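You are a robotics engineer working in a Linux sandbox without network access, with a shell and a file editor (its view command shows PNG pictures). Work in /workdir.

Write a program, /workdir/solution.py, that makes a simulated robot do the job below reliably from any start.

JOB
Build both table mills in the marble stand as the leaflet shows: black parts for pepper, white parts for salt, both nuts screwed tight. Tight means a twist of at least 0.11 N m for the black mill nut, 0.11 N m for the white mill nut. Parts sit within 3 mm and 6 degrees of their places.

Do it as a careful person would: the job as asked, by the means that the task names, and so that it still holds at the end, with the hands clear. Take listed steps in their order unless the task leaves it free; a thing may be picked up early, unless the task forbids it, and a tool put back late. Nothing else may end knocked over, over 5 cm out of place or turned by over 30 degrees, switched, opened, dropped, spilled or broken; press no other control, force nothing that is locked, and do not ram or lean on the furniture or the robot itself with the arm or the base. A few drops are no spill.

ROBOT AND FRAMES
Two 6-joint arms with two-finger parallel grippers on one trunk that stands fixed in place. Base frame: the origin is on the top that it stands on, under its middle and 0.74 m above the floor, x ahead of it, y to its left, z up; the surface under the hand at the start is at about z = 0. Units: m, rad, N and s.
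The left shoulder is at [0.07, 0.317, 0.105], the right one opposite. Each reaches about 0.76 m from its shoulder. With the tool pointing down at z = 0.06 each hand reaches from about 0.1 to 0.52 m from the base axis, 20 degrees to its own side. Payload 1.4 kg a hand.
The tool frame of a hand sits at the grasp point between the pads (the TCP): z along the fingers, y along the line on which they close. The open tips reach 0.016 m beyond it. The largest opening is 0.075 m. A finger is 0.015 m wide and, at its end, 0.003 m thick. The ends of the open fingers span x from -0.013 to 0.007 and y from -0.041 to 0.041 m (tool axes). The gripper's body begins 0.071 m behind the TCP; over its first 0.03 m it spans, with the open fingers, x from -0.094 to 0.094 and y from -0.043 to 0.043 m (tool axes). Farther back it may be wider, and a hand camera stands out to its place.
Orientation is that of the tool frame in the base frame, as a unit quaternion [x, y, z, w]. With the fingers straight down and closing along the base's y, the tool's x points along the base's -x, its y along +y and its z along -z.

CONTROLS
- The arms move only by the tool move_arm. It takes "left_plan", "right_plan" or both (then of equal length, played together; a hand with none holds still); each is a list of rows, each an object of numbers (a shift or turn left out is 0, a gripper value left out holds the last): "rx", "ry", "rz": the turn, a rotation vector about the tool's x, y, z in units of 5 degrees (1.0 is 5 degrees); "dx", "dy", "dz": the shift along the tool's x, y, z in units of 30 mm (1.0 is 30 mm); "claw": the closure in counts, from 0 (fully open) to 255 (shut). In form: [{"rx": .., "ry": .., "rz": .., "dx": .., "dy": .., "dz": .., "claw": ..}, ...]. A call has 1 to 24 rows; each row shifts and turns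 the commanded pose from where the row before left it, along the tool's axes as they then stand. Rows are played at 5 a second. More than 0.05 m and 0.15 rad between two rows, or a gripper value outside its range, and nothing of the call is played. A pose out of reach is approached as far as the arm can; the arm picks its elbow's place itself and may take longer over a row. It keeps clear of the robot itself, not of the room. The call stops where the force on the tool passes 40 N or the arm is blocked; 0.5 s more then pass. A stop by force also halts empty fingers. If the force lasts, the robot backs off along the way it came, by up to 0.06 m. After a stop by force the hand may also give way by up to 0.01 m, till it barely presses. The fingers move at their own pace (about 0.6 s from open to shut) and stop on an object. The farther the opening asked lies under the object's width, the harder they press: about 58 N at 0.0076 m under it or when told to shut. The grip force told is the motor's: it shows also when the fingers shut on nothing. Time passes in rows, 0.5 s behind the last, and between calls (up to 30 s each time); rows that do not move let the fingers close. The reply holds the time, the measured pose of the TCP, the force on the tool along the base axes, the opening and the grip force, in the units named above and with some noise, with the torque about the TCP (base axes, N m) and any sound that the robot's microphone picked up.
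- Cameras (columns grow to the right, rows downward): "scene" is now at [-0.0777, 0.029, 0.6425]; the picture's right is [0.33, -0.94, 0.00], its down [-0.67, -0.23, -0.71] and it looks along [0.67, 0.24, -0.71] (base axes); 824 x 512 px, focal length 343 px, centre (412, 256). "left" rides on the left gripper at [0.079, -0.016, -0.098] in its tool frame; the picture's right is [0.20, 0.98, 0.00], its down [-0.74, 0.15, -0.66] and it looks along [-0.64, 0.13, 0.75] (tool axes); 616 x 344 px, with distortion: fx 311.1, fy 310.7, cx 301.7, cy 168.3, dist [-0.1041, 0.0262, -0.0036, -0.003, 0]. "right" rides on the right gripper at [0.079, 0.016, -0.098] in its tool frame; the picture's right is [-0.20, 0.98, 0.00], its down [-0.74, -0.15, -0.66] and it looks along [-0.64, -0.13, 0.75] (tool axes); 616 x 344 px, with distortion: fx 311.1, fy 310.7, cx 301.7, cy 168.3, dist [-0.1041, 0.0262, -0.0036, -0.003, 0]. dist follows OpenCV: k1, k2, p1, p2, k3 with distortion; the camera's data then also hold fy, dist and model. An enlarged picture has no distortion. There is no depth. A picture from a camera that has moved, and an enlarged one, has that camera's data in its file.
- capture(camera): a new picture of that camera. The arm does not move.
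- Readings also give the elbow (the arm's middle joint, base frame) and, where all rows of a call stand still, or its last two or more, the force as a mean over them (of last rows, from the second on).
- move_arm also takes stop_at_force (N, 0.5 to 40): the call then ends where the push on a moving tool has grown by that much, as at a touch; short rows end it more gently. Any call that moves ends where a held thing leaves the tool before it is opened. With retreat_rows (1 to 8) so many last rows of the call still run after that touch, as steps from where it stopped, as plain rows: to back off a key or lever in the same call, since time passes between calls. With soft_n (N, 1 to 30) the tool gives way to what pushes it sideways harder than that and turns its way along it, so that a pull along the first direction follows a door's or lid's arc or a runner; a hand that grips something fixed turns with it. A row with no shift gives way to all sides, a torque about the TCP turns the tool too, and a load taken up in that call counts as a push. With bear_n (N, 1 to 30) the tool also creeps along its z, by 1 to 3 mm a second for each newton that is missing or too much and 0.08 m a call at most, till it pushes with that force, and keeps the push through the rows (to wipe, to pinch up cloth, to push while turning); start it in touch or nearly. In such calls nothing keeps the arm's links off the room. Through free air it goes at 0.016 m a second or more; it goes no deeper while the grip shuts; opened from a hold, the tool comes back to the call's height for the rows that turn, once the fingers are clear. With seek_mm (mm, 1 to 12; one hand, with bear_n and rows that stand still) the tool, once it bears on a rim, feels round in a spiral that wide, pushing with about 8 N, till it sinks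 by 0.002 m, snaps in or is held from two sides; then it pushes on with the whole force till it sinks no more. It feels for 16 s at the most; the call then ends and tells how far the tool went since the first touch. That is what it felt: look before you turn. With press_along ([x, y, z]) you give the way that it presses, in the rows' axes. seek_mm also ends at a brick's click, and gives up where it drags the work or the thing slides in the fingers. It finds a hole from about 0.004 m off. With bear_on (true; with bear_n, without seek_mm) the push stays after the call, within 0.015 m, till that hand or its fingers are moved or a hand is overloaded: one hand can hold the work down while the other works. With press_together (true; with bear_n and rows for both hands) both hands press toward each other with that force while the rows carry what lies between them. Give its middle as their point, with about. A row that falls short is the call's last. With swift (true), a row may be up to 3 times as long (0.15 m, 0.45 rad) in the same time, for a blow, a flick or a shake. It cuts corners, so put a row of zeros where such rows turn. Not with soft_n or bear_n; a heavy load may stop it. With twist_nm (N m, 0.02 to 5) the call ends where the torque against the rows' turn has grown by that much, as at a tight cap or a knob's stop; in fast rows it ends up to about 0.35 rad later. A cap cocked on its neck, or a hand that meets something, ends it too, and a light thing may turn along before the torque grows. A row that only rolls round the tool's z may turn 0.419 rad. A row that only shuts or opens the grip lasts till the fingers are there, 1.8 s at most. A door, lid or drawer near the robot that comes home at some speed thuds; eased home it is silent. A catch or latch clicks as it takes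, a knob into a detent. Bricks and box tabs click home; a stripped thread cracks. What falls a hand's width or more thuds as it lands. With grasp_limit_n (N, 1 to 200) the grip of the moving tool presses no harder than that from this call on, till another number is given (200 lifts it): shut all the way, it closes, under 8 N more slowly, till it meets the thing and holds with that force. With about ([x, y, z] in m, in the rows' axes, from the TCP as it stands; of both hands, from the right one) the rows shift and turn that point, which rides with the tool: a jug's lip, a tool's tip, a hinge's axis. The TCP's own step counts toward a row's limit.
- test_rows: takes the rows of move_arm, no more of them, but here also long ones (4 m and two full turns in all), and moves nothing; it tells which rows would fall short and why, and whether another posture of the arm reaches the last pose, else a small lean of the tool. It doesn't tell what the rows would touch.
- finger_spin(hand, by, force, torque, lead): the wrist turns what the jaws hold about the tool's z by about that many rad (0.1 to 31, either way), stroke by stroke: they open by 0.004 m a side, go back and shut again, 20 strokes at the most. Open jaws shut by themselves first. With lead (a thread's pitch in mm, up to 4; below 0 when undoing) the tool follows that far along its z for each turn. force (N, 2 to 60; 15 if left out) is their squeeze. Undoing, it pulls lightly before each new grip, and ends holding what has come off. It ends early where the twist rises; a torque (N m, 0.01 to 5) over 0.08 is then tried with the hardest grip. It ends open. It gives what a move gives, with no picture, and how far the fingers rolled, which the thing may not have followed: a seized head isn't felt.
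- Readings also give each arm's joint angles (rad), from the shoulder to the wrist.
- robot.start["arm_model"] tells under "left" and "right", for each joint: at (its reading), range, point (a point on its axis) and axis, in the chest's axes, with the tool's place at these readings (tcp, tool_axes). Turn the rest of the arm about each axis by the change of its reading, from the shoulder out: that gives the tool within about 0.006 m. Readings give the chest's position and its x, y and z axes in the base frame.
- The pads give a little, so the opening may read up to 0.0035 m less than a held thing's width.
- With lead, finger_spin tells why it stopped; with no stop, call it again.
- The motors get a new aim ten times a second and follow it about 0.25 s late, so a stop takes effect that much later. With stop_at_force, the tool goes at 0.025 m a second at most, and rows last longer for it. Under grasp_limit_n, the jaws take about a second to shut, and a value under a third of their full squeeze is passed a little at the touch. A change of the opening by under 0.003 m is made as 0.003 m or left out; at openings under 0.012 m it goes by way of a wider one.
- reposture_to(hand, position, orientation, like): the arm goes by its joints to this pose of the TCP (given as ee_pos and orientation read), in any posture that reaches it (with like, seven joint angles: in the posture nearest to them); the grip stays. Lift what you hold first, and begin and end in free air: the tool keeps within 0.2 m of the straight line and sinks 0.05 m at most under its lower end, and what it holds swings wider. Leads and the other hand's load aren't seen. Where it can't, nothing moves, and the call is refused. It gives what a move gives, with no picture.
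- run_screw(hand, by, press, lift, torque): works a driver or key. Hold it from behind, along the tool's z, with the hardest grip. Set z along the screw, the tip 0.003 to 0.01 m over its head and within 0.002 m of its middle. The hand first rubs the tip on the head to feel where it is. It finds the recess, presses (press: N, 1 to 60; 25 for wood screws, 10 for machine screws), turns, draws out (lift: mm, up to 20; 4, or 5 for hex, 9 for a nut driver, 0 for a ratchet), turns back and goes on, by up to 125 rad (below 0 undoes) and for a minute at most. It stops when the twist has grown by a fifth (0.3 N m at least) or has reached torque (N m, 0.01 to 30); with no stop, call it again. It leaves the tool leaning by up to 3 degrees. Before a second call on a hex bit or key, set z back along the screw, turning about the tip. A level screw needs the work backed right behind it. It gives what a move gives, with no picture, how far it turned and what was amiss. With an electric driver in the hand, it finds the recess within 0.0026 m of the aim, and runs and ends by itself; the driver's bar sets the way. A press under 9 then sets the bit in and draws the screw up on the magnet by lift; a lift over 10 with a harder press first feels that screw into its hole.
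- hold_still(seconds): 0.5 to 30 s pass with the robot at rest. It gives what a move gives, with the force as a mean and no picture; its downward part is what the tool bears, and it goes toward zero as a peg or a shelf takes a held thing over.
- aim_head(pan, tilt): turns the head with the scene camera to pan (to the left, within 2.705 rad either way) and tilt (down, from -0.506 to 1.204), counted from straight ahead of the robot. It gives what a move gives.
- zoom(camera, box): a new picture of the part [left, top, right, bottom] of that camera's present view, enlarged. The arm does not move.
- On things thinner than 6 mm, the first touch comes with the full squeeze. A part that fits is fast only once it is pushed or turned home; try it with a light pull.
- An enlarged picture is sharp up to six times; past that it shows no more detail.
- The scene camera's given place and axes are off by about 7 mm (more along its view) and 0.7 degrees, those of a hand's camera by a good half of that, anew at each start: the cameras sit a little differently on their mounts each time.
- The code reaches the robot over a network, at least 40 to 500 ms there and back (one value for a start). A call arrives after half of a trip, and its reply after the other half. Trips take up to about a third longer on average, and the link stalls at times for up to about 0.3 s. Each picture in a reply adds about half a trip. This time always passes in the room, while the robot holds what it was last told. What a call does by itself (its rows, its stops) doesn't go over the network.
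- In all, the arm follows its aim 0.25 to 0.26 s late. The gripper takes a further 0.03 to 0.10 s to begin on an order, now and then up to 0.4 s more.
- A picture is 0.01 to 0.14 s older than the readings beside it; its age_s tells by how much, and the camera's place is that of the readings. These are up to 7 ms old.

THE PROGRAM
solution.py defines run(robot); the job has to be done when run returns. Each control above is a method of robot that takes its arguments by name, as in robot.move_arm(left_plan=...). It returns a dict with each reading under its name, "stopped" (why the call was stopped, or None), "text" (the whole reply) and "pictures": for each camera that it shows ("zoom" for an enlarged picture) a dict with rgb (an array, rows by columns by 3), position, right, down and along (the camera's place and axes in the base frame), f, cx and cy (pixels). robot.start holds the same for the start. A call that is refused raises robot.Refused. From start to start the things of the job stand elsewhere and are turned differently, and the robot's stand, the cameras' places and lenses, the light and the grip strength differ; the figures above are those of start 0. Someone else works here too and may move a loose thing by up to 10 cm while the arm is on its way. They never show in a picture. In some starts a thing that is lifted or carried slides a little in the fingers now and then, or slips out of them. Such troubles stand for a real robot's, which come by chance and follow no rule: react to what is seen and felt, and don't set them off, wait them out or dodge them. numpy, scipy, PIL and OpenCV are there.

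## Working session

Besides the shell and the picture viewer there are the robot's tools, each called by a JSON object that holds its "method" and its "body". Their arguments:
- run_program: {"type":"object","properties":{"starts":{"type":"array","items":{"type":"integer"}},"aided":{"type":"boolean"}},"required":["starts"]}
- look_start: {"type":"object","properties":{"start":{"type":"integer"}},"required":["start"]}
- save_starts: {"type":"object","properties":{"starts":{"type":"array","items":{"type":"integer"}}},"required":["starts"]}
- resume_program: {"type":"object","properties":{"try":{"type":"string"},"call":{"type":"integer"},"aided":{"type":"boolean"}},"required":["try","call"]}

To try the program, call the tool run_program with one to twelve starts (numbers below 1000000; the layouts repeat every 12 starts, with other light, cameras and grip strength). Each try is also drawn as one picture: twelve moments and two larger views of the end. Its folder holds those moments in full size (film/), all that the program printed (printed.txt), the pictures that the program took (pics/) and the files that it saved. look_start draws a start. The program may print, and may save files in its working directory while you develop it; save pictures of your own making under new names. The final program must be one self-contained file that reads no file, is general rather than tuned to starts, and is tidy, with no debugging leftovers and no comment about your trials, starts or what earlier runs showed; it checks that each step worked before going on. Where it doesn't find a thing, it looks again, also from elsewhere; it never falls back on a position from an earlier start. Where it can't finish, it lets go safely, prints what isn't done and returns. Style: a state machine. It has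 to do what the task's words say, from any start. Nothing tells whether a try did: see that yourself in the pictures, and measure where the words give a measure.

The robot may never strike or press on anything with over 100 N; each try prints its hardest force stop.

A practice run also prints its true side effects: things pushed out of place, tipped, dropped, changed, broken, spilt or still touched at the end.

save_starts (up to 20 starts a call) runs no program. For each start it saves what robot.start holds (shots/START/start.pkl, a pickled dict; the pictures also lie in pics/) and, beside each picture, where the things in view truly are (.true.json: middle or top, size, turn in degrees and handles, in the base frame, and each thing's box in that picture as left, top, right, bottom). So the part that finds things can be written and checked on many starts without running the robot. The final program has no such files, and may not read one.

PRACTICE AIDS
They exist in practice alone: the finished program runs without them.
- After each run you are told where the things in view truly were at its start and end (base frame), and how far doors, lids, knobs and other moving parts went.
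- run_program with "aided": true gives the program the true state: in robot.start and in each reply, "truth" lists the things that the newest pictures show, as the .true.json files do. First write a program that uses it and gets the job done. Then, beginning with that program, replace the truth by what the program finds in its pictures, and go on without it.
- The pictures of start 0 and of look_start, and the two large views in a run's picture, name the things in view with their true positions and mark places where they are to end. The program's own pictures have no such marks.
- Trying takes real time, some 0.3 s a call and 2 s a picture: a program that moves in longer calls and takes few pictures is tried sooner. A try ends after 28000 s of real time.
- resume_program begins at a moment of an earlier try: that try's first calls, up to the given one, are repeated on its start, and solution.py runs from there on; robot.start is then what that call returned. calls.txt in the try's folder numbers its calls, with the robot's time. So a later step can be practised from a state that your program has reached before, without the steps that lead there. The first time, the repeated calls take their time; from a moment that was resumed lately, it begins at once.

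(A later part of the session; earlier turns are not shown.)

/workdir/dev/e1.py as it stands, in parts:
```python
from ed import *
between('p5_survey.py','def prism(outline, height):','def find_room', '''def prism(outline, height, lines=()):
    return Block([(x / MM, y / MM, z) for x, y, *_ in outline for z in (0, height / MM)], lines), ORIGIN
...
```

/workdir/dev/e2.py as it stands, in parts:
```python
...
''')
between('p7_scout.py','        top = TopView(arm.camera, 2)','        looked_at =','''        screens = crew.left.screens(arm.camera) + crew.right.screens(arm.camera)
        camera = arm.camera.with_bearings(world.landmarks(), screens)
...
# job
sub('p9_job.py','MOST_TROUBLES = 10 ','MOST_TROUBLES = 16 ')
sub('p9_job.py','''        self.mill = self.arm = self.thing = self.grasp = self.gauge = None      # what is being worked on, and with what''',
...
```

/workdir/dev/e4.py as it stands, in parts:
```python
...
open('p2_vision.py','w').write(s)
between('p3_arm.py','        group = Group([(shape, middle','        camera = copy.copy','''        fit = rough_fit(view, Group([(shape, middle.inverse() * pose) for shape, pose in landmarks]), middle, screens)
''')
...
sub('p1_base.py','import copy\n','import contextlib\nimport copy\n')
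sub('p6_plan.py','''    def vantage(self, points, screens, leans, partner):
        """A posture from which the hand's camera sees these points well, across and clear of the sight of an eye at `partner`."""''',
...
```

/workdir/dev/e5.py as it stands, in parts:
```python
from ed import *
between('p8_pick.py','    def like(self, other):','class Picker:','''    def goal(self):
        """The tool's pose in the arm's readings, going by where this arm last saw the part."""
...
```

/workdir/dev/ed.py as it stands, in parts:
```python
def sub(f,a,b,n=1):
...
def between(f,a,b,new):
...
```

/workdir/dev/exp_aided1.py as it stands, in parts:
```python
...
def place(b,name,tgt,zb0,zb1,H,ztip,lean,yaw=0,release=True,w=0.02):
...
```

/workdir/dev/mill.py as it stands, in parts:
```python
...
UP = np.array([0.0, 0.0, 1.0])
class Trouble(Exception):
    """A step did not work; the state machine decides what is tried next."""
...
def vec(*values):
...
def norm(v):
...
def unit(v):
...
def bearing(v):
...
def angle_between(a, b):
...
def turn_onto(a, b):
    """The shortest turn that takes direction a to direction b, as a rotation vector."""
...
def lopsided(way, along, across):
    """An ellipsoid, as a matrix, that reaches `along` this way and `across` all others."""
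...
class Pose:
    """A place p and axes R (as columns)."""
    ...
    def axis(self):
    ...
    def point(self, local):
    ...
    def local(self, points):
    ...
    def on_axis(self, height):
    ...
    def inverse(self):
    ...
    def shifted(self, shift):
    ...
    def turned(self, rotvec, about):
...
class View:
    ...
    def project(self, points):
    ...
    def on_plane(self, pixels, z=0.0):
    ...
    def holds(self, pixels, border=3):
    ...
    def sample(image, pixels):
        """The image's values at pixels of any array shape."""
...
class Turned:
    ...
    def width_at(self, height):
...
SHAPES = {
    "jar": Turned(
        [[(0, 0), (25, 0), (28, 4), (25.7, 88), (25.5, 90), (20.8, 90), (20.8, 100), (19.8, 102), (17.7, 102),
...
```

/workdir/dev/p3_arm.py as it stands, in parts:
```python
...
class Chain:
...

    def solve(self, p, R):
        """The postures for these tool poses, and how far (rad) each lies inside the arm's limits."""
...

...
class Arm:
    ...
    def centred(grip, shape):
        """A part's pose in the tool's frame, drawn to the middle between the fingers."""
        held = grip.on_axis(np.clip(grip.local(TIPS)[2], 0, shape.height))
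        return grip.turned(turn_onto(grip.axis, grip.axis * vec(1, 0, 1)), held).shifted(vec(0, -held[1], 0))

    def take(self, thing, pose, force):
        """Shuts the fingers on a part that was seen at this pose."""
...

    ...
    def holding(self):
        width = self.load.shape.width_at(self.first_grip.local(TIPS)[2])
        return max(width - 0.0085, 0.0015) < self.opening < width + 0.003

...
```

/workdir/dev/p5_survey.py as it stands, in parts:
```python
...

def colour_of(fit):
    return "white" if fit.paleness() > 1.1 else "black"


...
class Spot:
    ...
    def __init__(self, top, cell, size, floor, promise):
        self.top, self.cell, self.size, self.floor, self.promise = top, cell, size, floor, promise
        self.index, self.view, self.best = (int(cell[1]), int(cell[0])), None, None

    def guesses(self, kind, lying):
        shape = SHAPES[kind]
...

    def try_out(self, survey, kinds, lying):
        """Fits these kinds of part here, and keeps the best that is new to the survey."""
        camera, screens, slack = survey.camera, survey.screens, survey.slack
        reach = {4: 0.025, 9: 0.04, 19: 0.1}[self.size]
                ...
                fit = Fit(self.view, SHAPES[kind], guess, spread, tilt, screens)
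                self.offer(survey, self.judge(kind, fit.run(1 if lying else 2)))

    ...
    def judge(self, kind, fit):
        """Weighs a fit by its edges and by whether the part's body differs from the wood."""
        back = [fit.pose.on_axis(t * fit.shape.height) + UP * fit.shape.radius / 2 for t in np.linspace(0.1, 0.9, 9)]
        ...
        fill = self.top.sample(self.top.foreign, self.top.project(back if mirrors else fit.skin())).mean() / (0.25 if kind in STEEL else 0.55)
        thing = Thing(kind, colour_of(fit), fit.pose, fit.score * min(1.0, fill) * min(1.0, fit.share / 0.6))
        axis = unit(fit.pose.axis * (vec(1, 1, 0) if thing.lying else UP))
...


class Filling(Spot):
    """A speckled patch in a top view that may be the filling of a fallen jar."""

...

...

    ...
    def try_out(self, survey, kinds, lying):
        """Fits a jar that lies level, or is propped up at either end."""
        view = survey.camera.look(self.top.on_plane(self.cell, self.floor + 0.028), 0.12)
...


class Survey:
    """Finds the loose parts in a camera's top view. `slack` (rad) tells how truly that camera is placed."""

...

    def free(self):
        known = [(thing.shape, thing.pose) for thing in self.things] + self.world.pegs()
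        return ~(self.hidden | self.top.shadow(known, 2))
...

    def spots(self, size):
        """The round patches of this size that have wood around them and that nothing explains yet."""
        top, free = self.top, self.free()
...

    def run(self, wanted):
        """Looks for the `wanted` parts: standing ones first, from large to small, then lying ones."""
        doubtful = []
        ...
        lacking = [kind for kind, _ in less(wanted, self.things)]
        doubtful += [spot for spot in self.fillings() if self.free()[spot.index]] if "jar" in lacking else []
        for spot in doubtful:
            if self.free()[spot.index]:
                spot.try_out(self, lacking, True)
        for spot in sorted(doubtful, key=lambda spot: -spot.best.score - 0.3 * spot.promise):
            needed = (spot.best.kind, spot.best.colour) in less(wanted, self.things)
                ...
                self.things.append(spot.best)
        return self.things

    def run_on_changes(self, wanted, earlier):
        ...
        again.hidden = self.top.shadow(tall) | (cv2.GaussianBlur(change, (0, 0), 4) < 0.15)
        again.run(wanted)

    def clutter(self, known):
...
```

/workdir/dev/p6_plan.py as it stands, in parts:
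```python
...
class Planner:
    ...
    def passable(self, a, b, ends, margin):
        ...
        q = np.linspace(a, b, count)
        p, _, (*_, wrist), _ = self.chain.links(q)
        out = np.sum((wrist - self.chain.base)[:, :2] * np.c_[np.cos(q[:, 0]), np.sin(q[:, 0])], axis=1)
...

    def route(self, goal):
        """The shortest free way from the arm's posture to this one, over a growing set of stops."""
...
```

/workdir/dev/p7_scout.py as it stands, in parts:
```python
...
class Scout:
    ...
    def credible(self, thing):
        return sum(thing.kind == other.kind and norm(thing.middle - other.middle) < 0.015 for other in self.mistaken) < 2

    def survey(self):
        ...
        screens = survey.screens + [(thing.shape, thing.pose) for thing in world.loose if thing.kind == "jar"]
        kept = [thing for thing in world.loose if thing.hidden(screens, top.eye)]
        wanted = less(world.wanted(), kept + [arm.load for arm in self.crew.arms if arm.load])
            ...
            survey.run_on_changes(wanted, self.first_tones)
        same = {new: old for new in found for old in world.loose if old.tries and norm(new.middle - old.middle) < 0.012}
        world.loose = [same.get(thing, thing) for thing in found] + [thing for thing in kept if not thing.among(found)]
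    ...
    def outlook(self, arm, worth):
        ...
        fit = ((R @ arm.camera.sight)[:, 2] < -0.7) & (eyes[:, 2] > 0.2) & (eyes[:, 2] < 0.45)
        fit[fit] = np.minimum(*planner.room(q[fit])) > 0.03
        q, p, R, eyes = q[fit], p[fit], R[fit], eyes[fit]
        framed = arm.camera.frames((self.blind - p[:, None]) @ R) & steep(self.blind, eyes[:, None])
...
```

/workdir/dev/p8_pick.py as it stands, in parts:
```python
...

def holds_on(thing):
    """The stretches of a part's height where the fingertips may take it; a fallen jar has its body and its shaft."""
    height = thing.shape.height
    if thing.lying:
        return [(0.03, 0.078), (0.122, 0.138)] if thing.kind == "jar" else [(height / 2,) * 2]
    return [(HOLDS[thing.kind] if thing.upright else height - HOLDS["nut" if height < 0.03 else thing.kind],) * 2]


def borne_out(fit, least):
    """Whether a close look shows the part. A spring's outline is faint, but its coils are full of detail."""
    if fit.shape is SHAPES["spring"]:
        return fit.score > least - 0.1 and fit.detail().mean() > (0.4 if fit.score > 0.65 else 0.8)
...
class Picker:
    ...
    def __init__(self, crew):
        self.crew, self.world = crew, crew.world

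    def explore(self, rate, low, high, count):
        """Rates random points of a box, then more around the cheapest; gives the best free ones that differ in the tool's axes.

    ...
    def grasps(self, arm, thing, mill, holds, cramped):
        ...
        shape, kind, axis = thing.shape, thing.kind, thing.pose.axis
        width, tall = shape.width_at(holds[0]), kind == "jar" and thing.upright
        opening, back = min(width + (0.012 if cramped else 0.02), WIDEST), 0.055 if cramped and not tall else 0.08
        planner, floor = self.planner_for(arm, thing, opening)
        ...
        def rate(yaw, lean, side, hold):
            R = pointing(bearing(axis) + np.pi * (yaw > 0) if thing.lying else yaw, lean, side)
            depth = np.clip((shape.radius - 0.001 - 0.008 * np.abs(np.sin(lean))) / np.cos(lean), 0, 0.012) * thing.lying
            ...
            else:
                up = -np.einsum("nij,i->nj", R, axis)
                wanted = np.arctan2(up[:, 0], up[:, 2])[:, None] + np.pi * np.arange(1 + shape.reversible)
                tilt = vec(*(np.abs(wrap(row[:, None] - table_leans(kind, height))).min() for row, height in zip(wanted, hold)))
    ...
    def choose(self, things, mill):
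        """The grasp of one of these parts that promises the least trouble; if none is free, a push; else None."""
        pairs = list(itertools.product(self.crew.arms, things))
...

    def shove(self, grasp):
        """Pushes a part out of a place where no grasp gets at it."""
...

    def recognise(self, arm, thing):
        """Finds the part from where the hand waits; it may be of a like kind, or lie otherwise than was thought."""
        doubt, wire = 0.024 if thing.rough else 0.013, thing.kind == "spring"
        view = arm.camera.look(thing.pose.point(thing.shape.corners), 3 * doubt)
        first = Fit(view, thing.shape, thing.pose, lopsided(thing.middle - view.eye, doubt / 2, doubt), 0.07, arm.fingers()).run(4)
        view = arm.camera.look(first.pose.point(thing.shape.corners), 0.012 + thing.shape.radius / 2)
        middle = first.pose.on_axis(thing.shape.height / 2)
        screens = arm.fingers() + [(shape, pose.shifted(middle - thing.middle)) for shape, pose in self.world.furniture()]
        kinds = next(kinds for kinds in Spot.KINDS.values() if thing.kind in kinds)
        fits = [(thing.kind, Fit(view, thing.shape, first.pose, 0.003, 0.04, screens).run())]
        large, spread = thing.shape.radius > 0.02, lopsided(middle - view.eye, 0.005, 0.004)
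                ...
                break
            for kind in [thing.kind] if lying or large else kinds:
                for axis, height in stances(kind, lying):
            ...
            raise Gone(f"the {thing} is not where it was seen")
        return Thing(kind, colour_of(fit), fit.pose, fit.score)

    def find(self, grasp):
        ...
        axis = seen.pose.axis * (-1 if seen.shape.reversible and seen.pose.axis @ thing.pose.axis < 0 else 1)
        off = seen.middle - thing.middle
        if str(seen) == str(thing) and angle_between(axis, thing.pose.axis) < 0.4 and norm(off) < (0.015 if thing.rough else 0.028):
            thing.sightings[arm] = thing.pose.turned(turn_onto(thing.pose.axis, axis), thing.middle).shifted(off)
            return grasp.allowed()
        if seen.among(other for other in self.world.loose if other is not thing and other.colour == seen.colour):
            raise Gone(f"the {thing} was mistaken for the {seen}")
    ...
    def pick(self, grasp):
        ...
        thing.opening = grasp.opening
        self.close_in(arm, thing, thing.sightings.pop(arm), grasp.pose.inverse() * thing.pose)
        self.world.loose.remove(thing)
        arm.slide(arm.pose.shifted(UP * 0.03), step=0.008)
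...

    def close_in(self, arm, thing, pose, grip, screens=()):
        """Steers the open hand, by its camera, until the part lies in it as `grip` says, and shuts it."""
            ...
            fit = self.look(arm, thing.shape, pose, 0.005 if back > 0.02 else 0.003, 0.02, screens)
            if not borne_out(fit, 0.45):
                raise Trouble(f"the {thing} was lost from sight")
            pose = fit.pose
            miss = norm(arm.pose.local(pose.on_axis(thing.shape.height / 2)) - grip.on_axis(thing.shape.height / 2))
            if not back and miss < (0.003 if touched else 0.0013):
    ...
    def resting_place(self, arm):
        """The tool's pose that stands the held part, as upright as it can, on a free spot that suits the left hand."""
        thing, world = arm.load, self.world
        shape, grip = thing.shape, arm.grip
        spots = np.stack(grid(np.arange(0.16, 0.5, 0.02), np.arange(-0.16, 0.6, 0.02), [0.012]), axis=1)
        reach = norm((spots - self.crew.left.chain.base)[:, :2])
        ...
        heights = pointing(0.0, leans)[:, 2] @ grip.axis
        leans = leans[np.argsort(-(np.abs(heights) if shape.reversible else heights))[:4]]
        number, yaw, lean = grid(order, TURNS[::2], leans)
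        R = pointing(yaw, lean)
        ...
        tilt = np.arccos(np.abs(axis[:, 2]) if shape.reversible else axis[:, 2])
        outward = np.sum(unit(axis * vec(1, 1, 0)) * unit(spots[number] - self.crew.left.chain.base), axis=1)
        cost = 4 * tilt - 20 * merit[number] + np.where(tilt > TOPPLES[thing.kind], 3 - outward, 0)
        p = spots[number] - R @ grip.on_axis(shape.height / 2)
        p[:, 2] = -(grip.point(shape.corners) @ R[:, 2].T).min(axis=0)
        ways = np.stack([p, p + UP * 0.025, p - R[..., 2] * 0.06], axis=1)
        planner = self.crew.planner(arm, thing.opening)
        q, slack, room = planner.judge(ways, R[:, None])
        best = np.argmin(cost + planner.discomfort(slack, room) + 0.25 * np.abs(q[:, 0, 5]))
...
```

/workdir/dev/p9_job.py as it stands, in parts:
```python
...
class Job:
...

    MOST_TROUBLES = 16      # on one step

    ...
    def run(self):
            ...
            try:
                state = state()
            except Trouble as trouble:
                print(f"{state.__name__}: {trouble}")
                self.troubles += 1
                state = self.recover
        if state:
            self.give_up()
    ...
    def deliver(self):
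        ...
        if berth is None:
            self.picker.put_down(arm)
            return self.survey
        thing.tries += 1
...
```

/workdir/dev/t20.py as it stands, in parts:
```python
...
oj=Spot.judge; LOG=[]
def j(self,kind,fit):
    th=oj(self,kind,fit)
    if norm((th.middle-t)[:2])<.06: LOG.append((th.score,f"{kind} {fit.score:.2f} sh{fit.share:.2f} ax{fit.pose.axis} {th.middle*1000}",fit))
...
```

View /tmp/a.png

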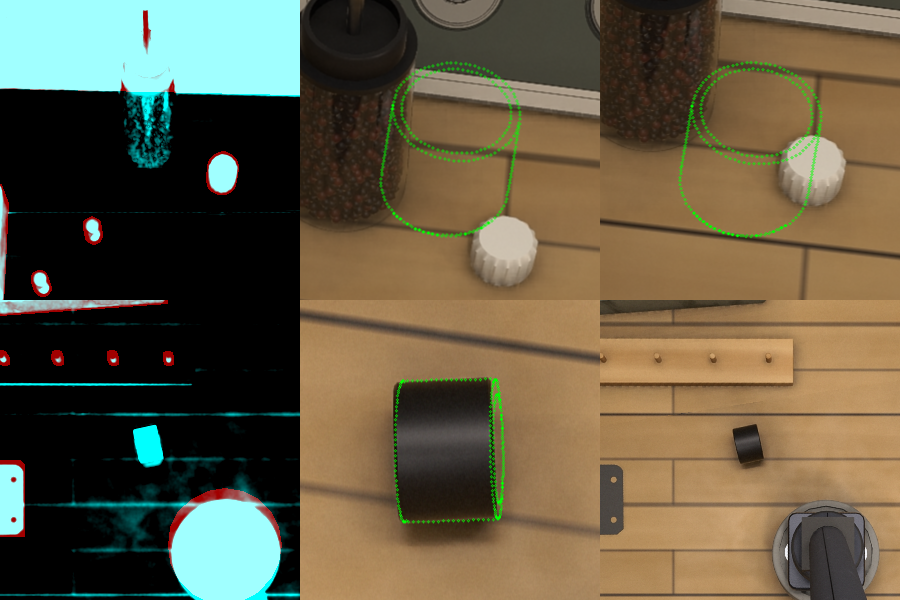

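```bash
cd /workdir/dev; cat > /tmp/e.py <<'E'
from ed import *
# --- survey
sub('p5_survey.py','''def colour_of(fit):
    return "white" if fit.paleness() > 1.1 else "black"
''','''def colour_of(fit, likely=()):
    """A black face that mirrors the light is nearly as pale as a white one in shade; then the one `likely` colour holds."""
    paleness = fit.paleness()
    return likely[0] if len(likely) == 1 and 0.85 < paleness < 1.4 else COLOURS[int(paleness > 1.1)]
''')
between('p5_survey.py','''        self.index, self.view, self.best =''','''    def guesses(self, kind, lying):''','''        self.index, self.view, self.offers = (int(cell[1]), int(cell[0])), None, []

    @property
    def best(self):
        return max(self.offers, key=lambda thing: thing.score)

''')
between('p5_survey.py','''        """Fits these kinds of part here, and keeps''','''        camera, screens, slack''','''        """Fits these kinds of part here."""
''')
between('p5_survey.py','''                self.offer(survey, self.judge(''','''        """Weighs a fit by its edges''','''                self.offers.append(survey.vetted(self.judge(kind, fit.run(1 if lying else 2), survey.colours(kind))))

    def judge(self, kind, fit, colours):
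''')
sub('p5_survey.py','thing = Thing(kind, colour_of(fit), fit.pose, fit.score * min','thing = Thing(kind, colour_of(fit, colours), fit.pose, fit.score * min')
sub('p5_survey.py','may be the filling of a fallen jar."""','may be the filling of a jar."""')
between('p5_survey.py','''        """Fits a jar that lies level, or is''','''class Survey:''','''        """Fits a jar that stands, lies level or is propped up at either end."""
        view = survey.camera.look(self.top.on_plane(self.cell, self.floor + 0.045), 0.12)
        guesses = [(0.6, Pose(self.top.on_plane(self.cell, self.floor + z) - UP * z), 0.013) for z in (0.04, 0.065, 0.09)]
        for pitch in (0.0, 0.3, -0.3):
            laid = sorted((self.laid(angle, pitch) for angle in np.arange(0, 2 * np.pi, np.pi / 36)), key=lambda pair: -pair[0])
            guesses += [(match - 0.3 * abs(pitch), guess, 0.005) for match, guess in laid[:16]]
        for match, guess, doubt in guesses:
            spread = lopsided(guess.p - view.eye, 0.003 + 0.2 * survey.slack, doubt)
            fit = Fit(view, SHAPES["jar"], guess, spread, 0.08 if guess.axis[2] < 0.7 else survey.slack, survey.screens).run(1)
            score = (fit.score + 0.5 * (match - 0.6)) * min(1.0, fit.share / 0.5)
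            thing = Thing("jar", colour_of(fit, survey.colours("jar")), fit.pose, score)
            if thing.upright:
                thing.pose = Pose(self.top.on_plane(self.top.project(thing.middle), self.floor + thing.rest_height) - UP * thing.rest_height)
            self.offers.append(survey.vetted(thing))


''')
sub('p5_survey.py','''    def free(self):
''','''    def colours(self, kind):
        """The colours in which this kind of part has yet to be found."""
        return [colour for other, colour in less(self.world.wanted(), self.things + self.known) if other == kind]

    def vetted(self, thing):
        thing.score *= not thing.among(self.things + self.known) and self.credible(thing)
        return thing

    def free(self):
''')
sub('p5_survey.py','''    def spots(self, size):
''','''    def shows(self, thing):
        """Whether something unexplained lies about where this part was."""
        odd = cv2.dilate(cv2.GaussianBlur(np.float32(self.top.foreign * self.free()), (0, 0), 3), disc(15))
        return self.top.sample(odd, self.top.project(thing.middle[None]))[0] > 0.35

    def spots(self, size):
''')
sub('p5_survey.py','''    def run(self, wanted):
''','''    def run(self, wanted, least=LIKELY):
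''')
between('p5_survey.py','''        for spot in sorted(doubtful, key''','''        return self.things
''','''        offers = [(spot, thing) for spot in doubtful for thing in spot.offers if thing.score > max(least, spot.best.score - 0.08)]
        for spot, thing in sorted(offers, key=lambda offer: -offer[1].score - 0.3 * offer[0].promise):
            needed = (thing.kind, thing.colour) in less(wanted, self.things)
            if needed and norm(thing.middle - self.world.stand.p) < 0.7 and not thing.among(self.things) and self.free()[spot.index]:
                self.things.append(thing)
''')
sub('p5_survey.py','''        again.run(wanted)
''','''        again.run(wanted, 0.42)
''')
sub('p5_survey.py','''        doubtful += [spot for spot in self.fillings() if self.free()[spot.index]] if "jar" in lacking else []
        for spot in doubtful:
            if self.free()[spot.index]:
                spot.try_out(self, lacking, True)
''','''        doubtful = [spot for spot in doubtful + (self.fillings() if "jar" in lacking else []) if self.free()[spot.index]]
        for spot in doubtful:
            spot.try_out(self, lacking, True)
''')
sub('p5_survey.py','''        known = [(thing.shape, thing.pose) for thing in self.things] + self.world.pegs()''','''        known = [(thing.shape, thing.pose) for thing in self.things] + self.world.pegs()''')
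# --- scout
sub('p7_scout.py','''        return sum(thing.kind == other.kind and norm(thing.middle - other.middle) < 0.015 for other in self.mistaken) < 2''',
'''        """Whether a sighting deserves a close look; a clear one gets two."""
        looks = sum(thing.kind == other.kind and norm(thing.middle - other.middle) < 0.015 for other in self.mistaken)
        return looks < (2 if thing.score > 0.62 else 1)''')
between('p7_scout.py','''        kept = [thing for thing in world.loose if thing.hidden''','''        same = {new: old''','''        wanted = less(world.wanted(), [arm.load for arm in self.crew.arms if arm.load])
        kept = [thing for thing in world.loose if (thing.kind, thing.colour) in wanted and thing.hidden(screens, top.eye)]
        found = survey.run(less(wanted, kept))
        for thing in world.loose:
            if thing not in kept and (thing.kind, thing.colour) in less(wanted, found + kept) and survey.shows(thing):
                kept.append(thing)
        survey.known = kept
        if self.first_tones is None:
            self.first_tones = top.tones()
        elif less(wanted, found + kept):
            survey.run_on_changes(less(wanted, kept), self.first_tones)
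''')
sub('p7_scout.py','''        fit[fit] = np.minimum(*planner.room(q[fit])) > 0.03
''','''        fit[fit] = (np.minimum(*planner.room(q[fit])) > 0.03) & (arm.chain.outreach(q[fit]) > 0.065)
''')
# --- arm
sub('p3_arm.py','''    def solve(self, p, R):''','''    def outreach(self, q):
        """How far the wrist is ahead of the arm's upright axis; near that axis the arm swings wildly."""
        wrist = self.links(q)[2][-1] - self.base
        return wrist[..., 0] * np.cos(q[..., 0]) + wrist[..., 1] * np.sin(q[..., 0])

    def solve(self, p, R):''')
between('p3_arm.py','''        held = grip.on_axis(np.clip(grip.local(TIPS)''','''    def take(self''','''        endwise = abs(grip.axis[1]) > 0.7
        held = grip.on_axis(shape.height / 2 if endwise else np.clip(grip.local(TIPS)[2], 0, shape.height))
        return grip.turned(turn_onto(grip.axis, grip.axis * ((0, 1, 0) if endwise else (1, 0, 1))), held).shifted(vec(0, -held[1], 0))

''')
sub('p3_arm.py','''        width = self.load.shape.width_at(self.first_grip.local(TIPS)[2])
''','''        shape, grip = self.load.shape, self.first_grip
        width = shape.height if abs(grip.axis[1]) > 0.7 else shape.width_at(grip.local(TIPS)[2])
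''')
between('p6_plan.py','''        p, _, (*_, wrist), _ = self.chain.links(q)''','''    def route(self''','''        p, out = self.chain.links(q)[0], self.chain.outreach(q)
        needed = np.min([gap - 0.002 + 0.25 * norm(p - place) for place, gap in ends], axis=0)
        return out.min() > min(0.04, self.chain.outreach(self.arm.posture) - 0.002) and np.all(np.minimum(*self.room(q)) > np.minimum(needed, margin))

''')
# --- picker
between('p8_pick.py','''def holds_on(thing):''','''def borne_out''','''def holds_on(thing):
    """The stretches of a part's height where the fingertips may take it; None for taking it by its ends."""
    height = thing.shape.height
    if thing.lying and thing.kind == "jar":
        return [(0.03, 0.078), (0.122, 0.138)]      # its body and its shaft
    if thing.lying:
        return [(height / 2,) * 2] + [None] * (thing.kind != "spring")
    return [(HOLDS[thing.kind] if thing.upright else height - HOLDS["nut" if height < 0.03 else thing.kind],) * 2]


''')
sub('p8_pick.py','''        self.crew, self.world = crew, crew.world

    def explore''','''        self.crew, self.world = crew, crew.world
        self.whim = 0.0     # how much chance has a say in its choices, so that a failure does not repeat itself

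    def explore''')
sub('p8_pick.py','''        width, tall = shape.width_at(holds[0]), kind == "jar" and thing.upright
''','''        endwise, holds = holds is None, holds or (shape.height / 2,) * 2
        width, tall = shape.height if endwise else shape.width_at(holds[0]), kind == "jar" and thing.upright
''')
sub('p8_pick.py','R = pointing(bearing(axis) + np.pi * (yaw > 0) if thing.lying','R = pointing(bearing(axis) + np.pi * ((yaw > 0) + endwise / 2) if thing.lying')
sub('p8_pick.py','''            else:
                up = -np.einsum''','''            elif endwise:
                cost = 4 + np.abs(lean - 0.3)
            else:
                up = -np.einsum''')
between('p8_pick.py','''        """The grasp of one of these parts that promises''','''    def shove(''','''        """The grasp of one of these parts that promises the least trouble; a push if none is free or many failed; else None."""
        pairs, chance = list(itertools.product(self.crew.arms, things)), self.crew.chance
        means = [(self.grasps(arm, thing, mill, holds, cramped) for arm, thing in pairs for holds in holds_on(thing) for cramped in (False, True)),
                 (self.push_offs(arm, thing) for arm, thing in pairs)]
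        for offers in means[::-1 if min(len(thing.shunned) for thing in things) % 4 == 3 else 1]:
            offers = sorted(itertools.chain(*offers),
                            key=lambda offer: offer[0] + offer[1].thing.tries - offer[1].thing.score + self.whim * chance.random())
            for margin, (_, grasp) in itertools.product((0.007, 0.002), offers[:50]):
                if grasp.allowed(margin):
                    return grasp
        return None

''')
between('p8_pick.py','''        view = arm.camera.look(thing.pose.point(thing.shape.corners), 3 * doubt)''','''        view = arm.camera.look(first.pose.point''','''        guess = thing.sightings.get(arm, thing.pose)
        view = arm.camera.look(guess.point(thing.shape.corners), 3 * doubt)
        first = Fit(view, thing.shape, guess, lopsided(thing.middle - view.eye, doubt / 2, doubt), 0.07, arm.fingers()).run(4)
''')
sub('p8_pick.py','''        screens = arm.fingers() + [(shape, pose.shifted(middle - thing.middle)) for shape, pose in self.world.furniture()]
        kinds = next(kinds for kinds in Spot.KINDS.values() if thing.kind in kinds)
''','''        screens = arm.fingers() + self.furniture_by(thing, first.pose)
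        kinds = next(set(kinds) for kinds in Spot.KINDS.values() if thing.kind in kinds) & {kind for kind, _ in self.world.wanted()}
''')
sub('p8_pick.py','for kind in [thing.kind] if lying or large else kinds:','for kind in [thing.kind] if lying or large else sorted(kinds):')
sub('p8_pick.py','return Thing(kind, colour_of(fit), fit.pose, fit.score)','return Thing(kind, colour_of(fit, [thing.colour]), fit.pose, fit.score)')
sub('p8_pick.py','''    def recognise(self''','''    def furniture_by(self, thing, pose):
        """The furniture as placed for an arm that sees this part at this pose."""
        shift = pose.on_axis(thing.shape.height / 2) - thing.middle
        return [(shape, place.shifted(shift)) for shape, place in self.world.furniture()]

    def recognise(self''')
between('p8_pick.py','''        off = seen.middle - thing.middle
''','''        if seen.among(other''','''        off, surprise = seen.middle - thing.middle, norm(seen.middle - thing.sightings.get(arm, thing.pose).on_axis(thing.shape.height / 2))
        if str(seen) == str(thing) and angle_between(axis, thing.pose.axis) < 0.4 and norm(off) < (0.015 if thing.rough else 0.06):
            thing.sightings[arm] = thing.pose.turned(turn_onto(thing.pose.axis, axis), thing.middle).shifted(off)
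            return surprise < 0.028 and grasp.allowed()
''')
sub('p8_pick.py','''        self.close_in(arm, thing, thing.sightings.pop(arm), grasp.pose.inverse() * thing.pose)
''','''        pose = thing.sightings.pop(arm)
        self.close_in(arm, thing, pose, grasp.pose.inverse() * thing.pose, self.furniture_by(thing, pose))
''')
sub('p8_pick.py','def close_in(self, arm, thing, pose, grip, screens=()):','def close_in(self, arm, thing, pose, grip, screens):')
sub('p8_pick.py','''            if not borne_out(fit, 0.45):
                raise Trouble(f"the {thing} was lost from sight")
            pose = fit.pose
''','''            if borne_out(fit, 0.45):
                pose = fit.pose
            elif back > 0.02 or touched or not borne_out(fit, 0.3):
                raise Trouble(f"the {thing} was lost from sight")
''')
sub('p8_pick.py','''on a free spot that suits the left hand."""''','''on a free spot that suits the left hand.

        A part that is going to topple is turned so that the next grasp can stand it up.
        """''')
sub('p8_pick.py','''        leans = leans[np.argsort(-(np.abs(heights) if shape.reversible else heights))[:4]]
''','''        leans = np.r_[leans[np.argsort(-(np.abs(heights) if shape.reversible else heights))[:4]], 0.3]
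''')
between('p8_pick.py','''        outward = np.sum(unit(axis''','''        p = spots[number] - R @ grip''','''        cost = 4 * tilt - 20 * merit[number] + self.whim * self.crew.chance.random(len(R))
        planner, topples = self.crew.planner(arm, thing.opening), tilt > TOPPLES[thing.kind]
        if topples.any():
            next_grasps = [pointing(bearing(axis[topples]) + turn, tip)[:, None] for turn, tip in ((0.0, -0.5), (np.pi, 0.65))]
            worries = [planner.discomfort(*planner.judge(spots[number[topples], None] - axes @ TIPS + UP * np.c_[[0.02, 0.05]], axes)[1:])
                       for axes in next_grasps]
            cost[topples] += 2 + 2 * np.minimum(np.minimum(*worries), 2)
''')
sub('p8_pick.py','''        planner = self.crew.planner(arm, thing.opening)
        q, slack, room = planner.judge(ways, R[:, None])''','''        q, slack, room = planner.judge(ways, R[:, None])''')
# --- job
sub('p9_job.py','MOST_TROUBLES = 16 ','MOST_TROUBLES = 24 ')
sub('p9_job.py','''            try:
                state = state()
''','''            self.picker.whim = 0.3 * max(self.troubles - 2, 0)
            try:
                state = state()
''')
sub('p9_job.py','''            self.picker.put_down(arm)
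            return self.survey''','''            self.troubles += 1
            self.picker.put_down(arm)
            return self.survey''')
sub('t20.py','def j(self,kind,fit):\n    th=oj(self,kind,fit)','def j(self,kind,fit,c):\n    th=oj(self,kind,fit,c)')
E
PYTHONPATH=. python /tmp/e.py; sh build.sh; cat t8.py; python t20.py 031_start29 49 16 "(.39,.026)" | sed 's/array//g' | cut -c1-700 | head -2
```

```text
from emu import *
import sys
from dbg import kc
for s in map(int,sys.argv[1:]):
    t0=time.time(); r=Rob(s); L=Link(r); h=HeadCamera(L); w=World(); top=TopView(h,3)
    arms=[Arm(L,'left',1),Arm(L,'right',-1)]; B=[a.body(.85) for a in arms]
    w.room=find_room(top); find_stand(top,w,B)
    sv=Survey(h,top,w,B,.01,lambda t:True)
    w.board=find_board(top,h,sv.hidden)
    T=sv.run(w.wanted()); w.clutter=sv.clutter([])
    st=[o for o in truth(s) if 'marble' in o['name']][0]
    print(s,'stand',(w.stand.p[:2]-st['centre'][:2])*1000,'board',w.board and w.board.p,round(time.time()-t0,1),'lack',less(w.wanted(),T))
    tr=[o for o in truth(s) if kc(o)]; txt=[]
    for t in T:
        o=min(tr,key=lambda o:norm(t.middle-o['centre'])); d=norm(t.middle-o['centre'])*1000
        ok=kc(o)==(t.kind,t.colour) and d<15 and abs(np.degrees(np.arccos(t.pose.axis[2]))-o['tilt'])<20
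        txt.append(f"{t.kind[:2]}{t.colour[0]}{t.score:.2f}"+('' if ok else f'<<BAD {t.middle} {t.pose.axis} {d:.0f}>>'))
    print('    ',' '.join(txt))
[(19, 1.56, ([-20.5, -70.5])), (9, 2.0, ([-17.5, -73.5]))]
[('steel crown', 0.79, ([ 150.1, -104.5,   25. ])), ('steel crown', 0.79, ([146.5,  45.3,  25. ])), ('white jar', 0.86, ([ 60. , 128.2,  74. ])), ('black nut', 0.85, ([401.7, 283.1,   8.5])), ('white nut', 0.89, ([360.1, -45.5,   8.5])), ('white cone', 0.93, ([292.5, 437.2,  10. ])), ('black cone', 0.9, ([572.2, 397.4,  10. ])), ('black ring', 0.92, ([347.5, 529.6,  12. ])), ('white ring', 0.94, ([247. , 497.2,  12. ])), ('steel spring', 0.72, ([251.7, 133.2,   8. ])), ('steel spring', 0.75, ([304. ,  82.2,   8. ])), ('black jar', 0.79, ([392.2,  26.2,  74. ]))] 25.225582122802734
```

```bash
cd /workdir; ls; cat solution.py; ls dev; wc -l dev/p*.py; df -h /workdir | tail -1; ls runs | tail -20
```

```text
dev
pics
runs
shots
solution.py
start0
import sys; sys.path.insert(0,'/workdir/dev')
import mill, dbg, traceback
dbg.OPT.update(pkl=True,snap=True,cap=2600,drop={k:.6 for k in mill.STEPS},most={k:1 for k in mill.STEPS},only_to_mill=True,share=(.1,.9))
def run(robot):
    try: mill.run(robot)
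    except Exception as e: dbg.print(traceback.format_exc()); print(repr(e))
    finally: dbg.print(dbg.now(),'END')
__pycache__
bak6
bak7
build.sh
crops.py
dbg.py
ds.py
e1.py
e2.py
e3.py
e4.py
e5.py
ed.py
emu.py
exp_aided1.py
g.sh
geo.py
gr.py
hc.py
jars.pkl
jl.sh
kin0.py
lay.py
lg.sh
lib0.py
mill.py
mont.py
ov.py
ovs.py
p1_base.py
p2_vision.py
p3_arm.py
p4_world.py
p5_survey.py
p6_plan.py
p7_scout.py
p8_pick.py
p9_fit.py
p9_job.py
pics.py
plot.py
rec.py
rep.py
show.py
sm.py
stub.py
t1.py
t10.py
t11.py
t12.py
t13.py
t14.py
t15.py
t16.py
t17.py
t18.py
t19.py
t2.py
t20.py
t21.py
t22.py
t23.py
t24.py
t25.py
t26.py
t27.py
t28.py
t29.py
t3.py
t30.py
t31.py
t32.py
t33.py
t34.py
t35.py
t36.py
t37.py
t38.py
t39.py
t4.py
t40.py
t5.py
t6.py
t7.py
t8.py
t9.py
vt.py
   127 dev/p1_base.py
   498 dev/p2_vision.py
   343 dev/p3_arm.py
   160 dev/p4_world.py
   370 dev/p5_survey.py
   152 dev/p6_plan.py
   106 dev/p7_scout.py
   345 dev/p8_pick.py
   416 dev/p9_fit.py
   183 dev/p9_job.py
    16 dev/pics.py
     8 dev/plot.py
  2724 total
/dev/vda        252G   35G   47G  43% /
025_start10
025_start2
025_start9
026_start9
027_start0
027_start1
027_start2
027_start6
028_start2
029_start0
030_start12
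030_start15
030_start16
030_start17
030_start19
030_start20
031_start27
031_start28
031_start29
031_start31
```

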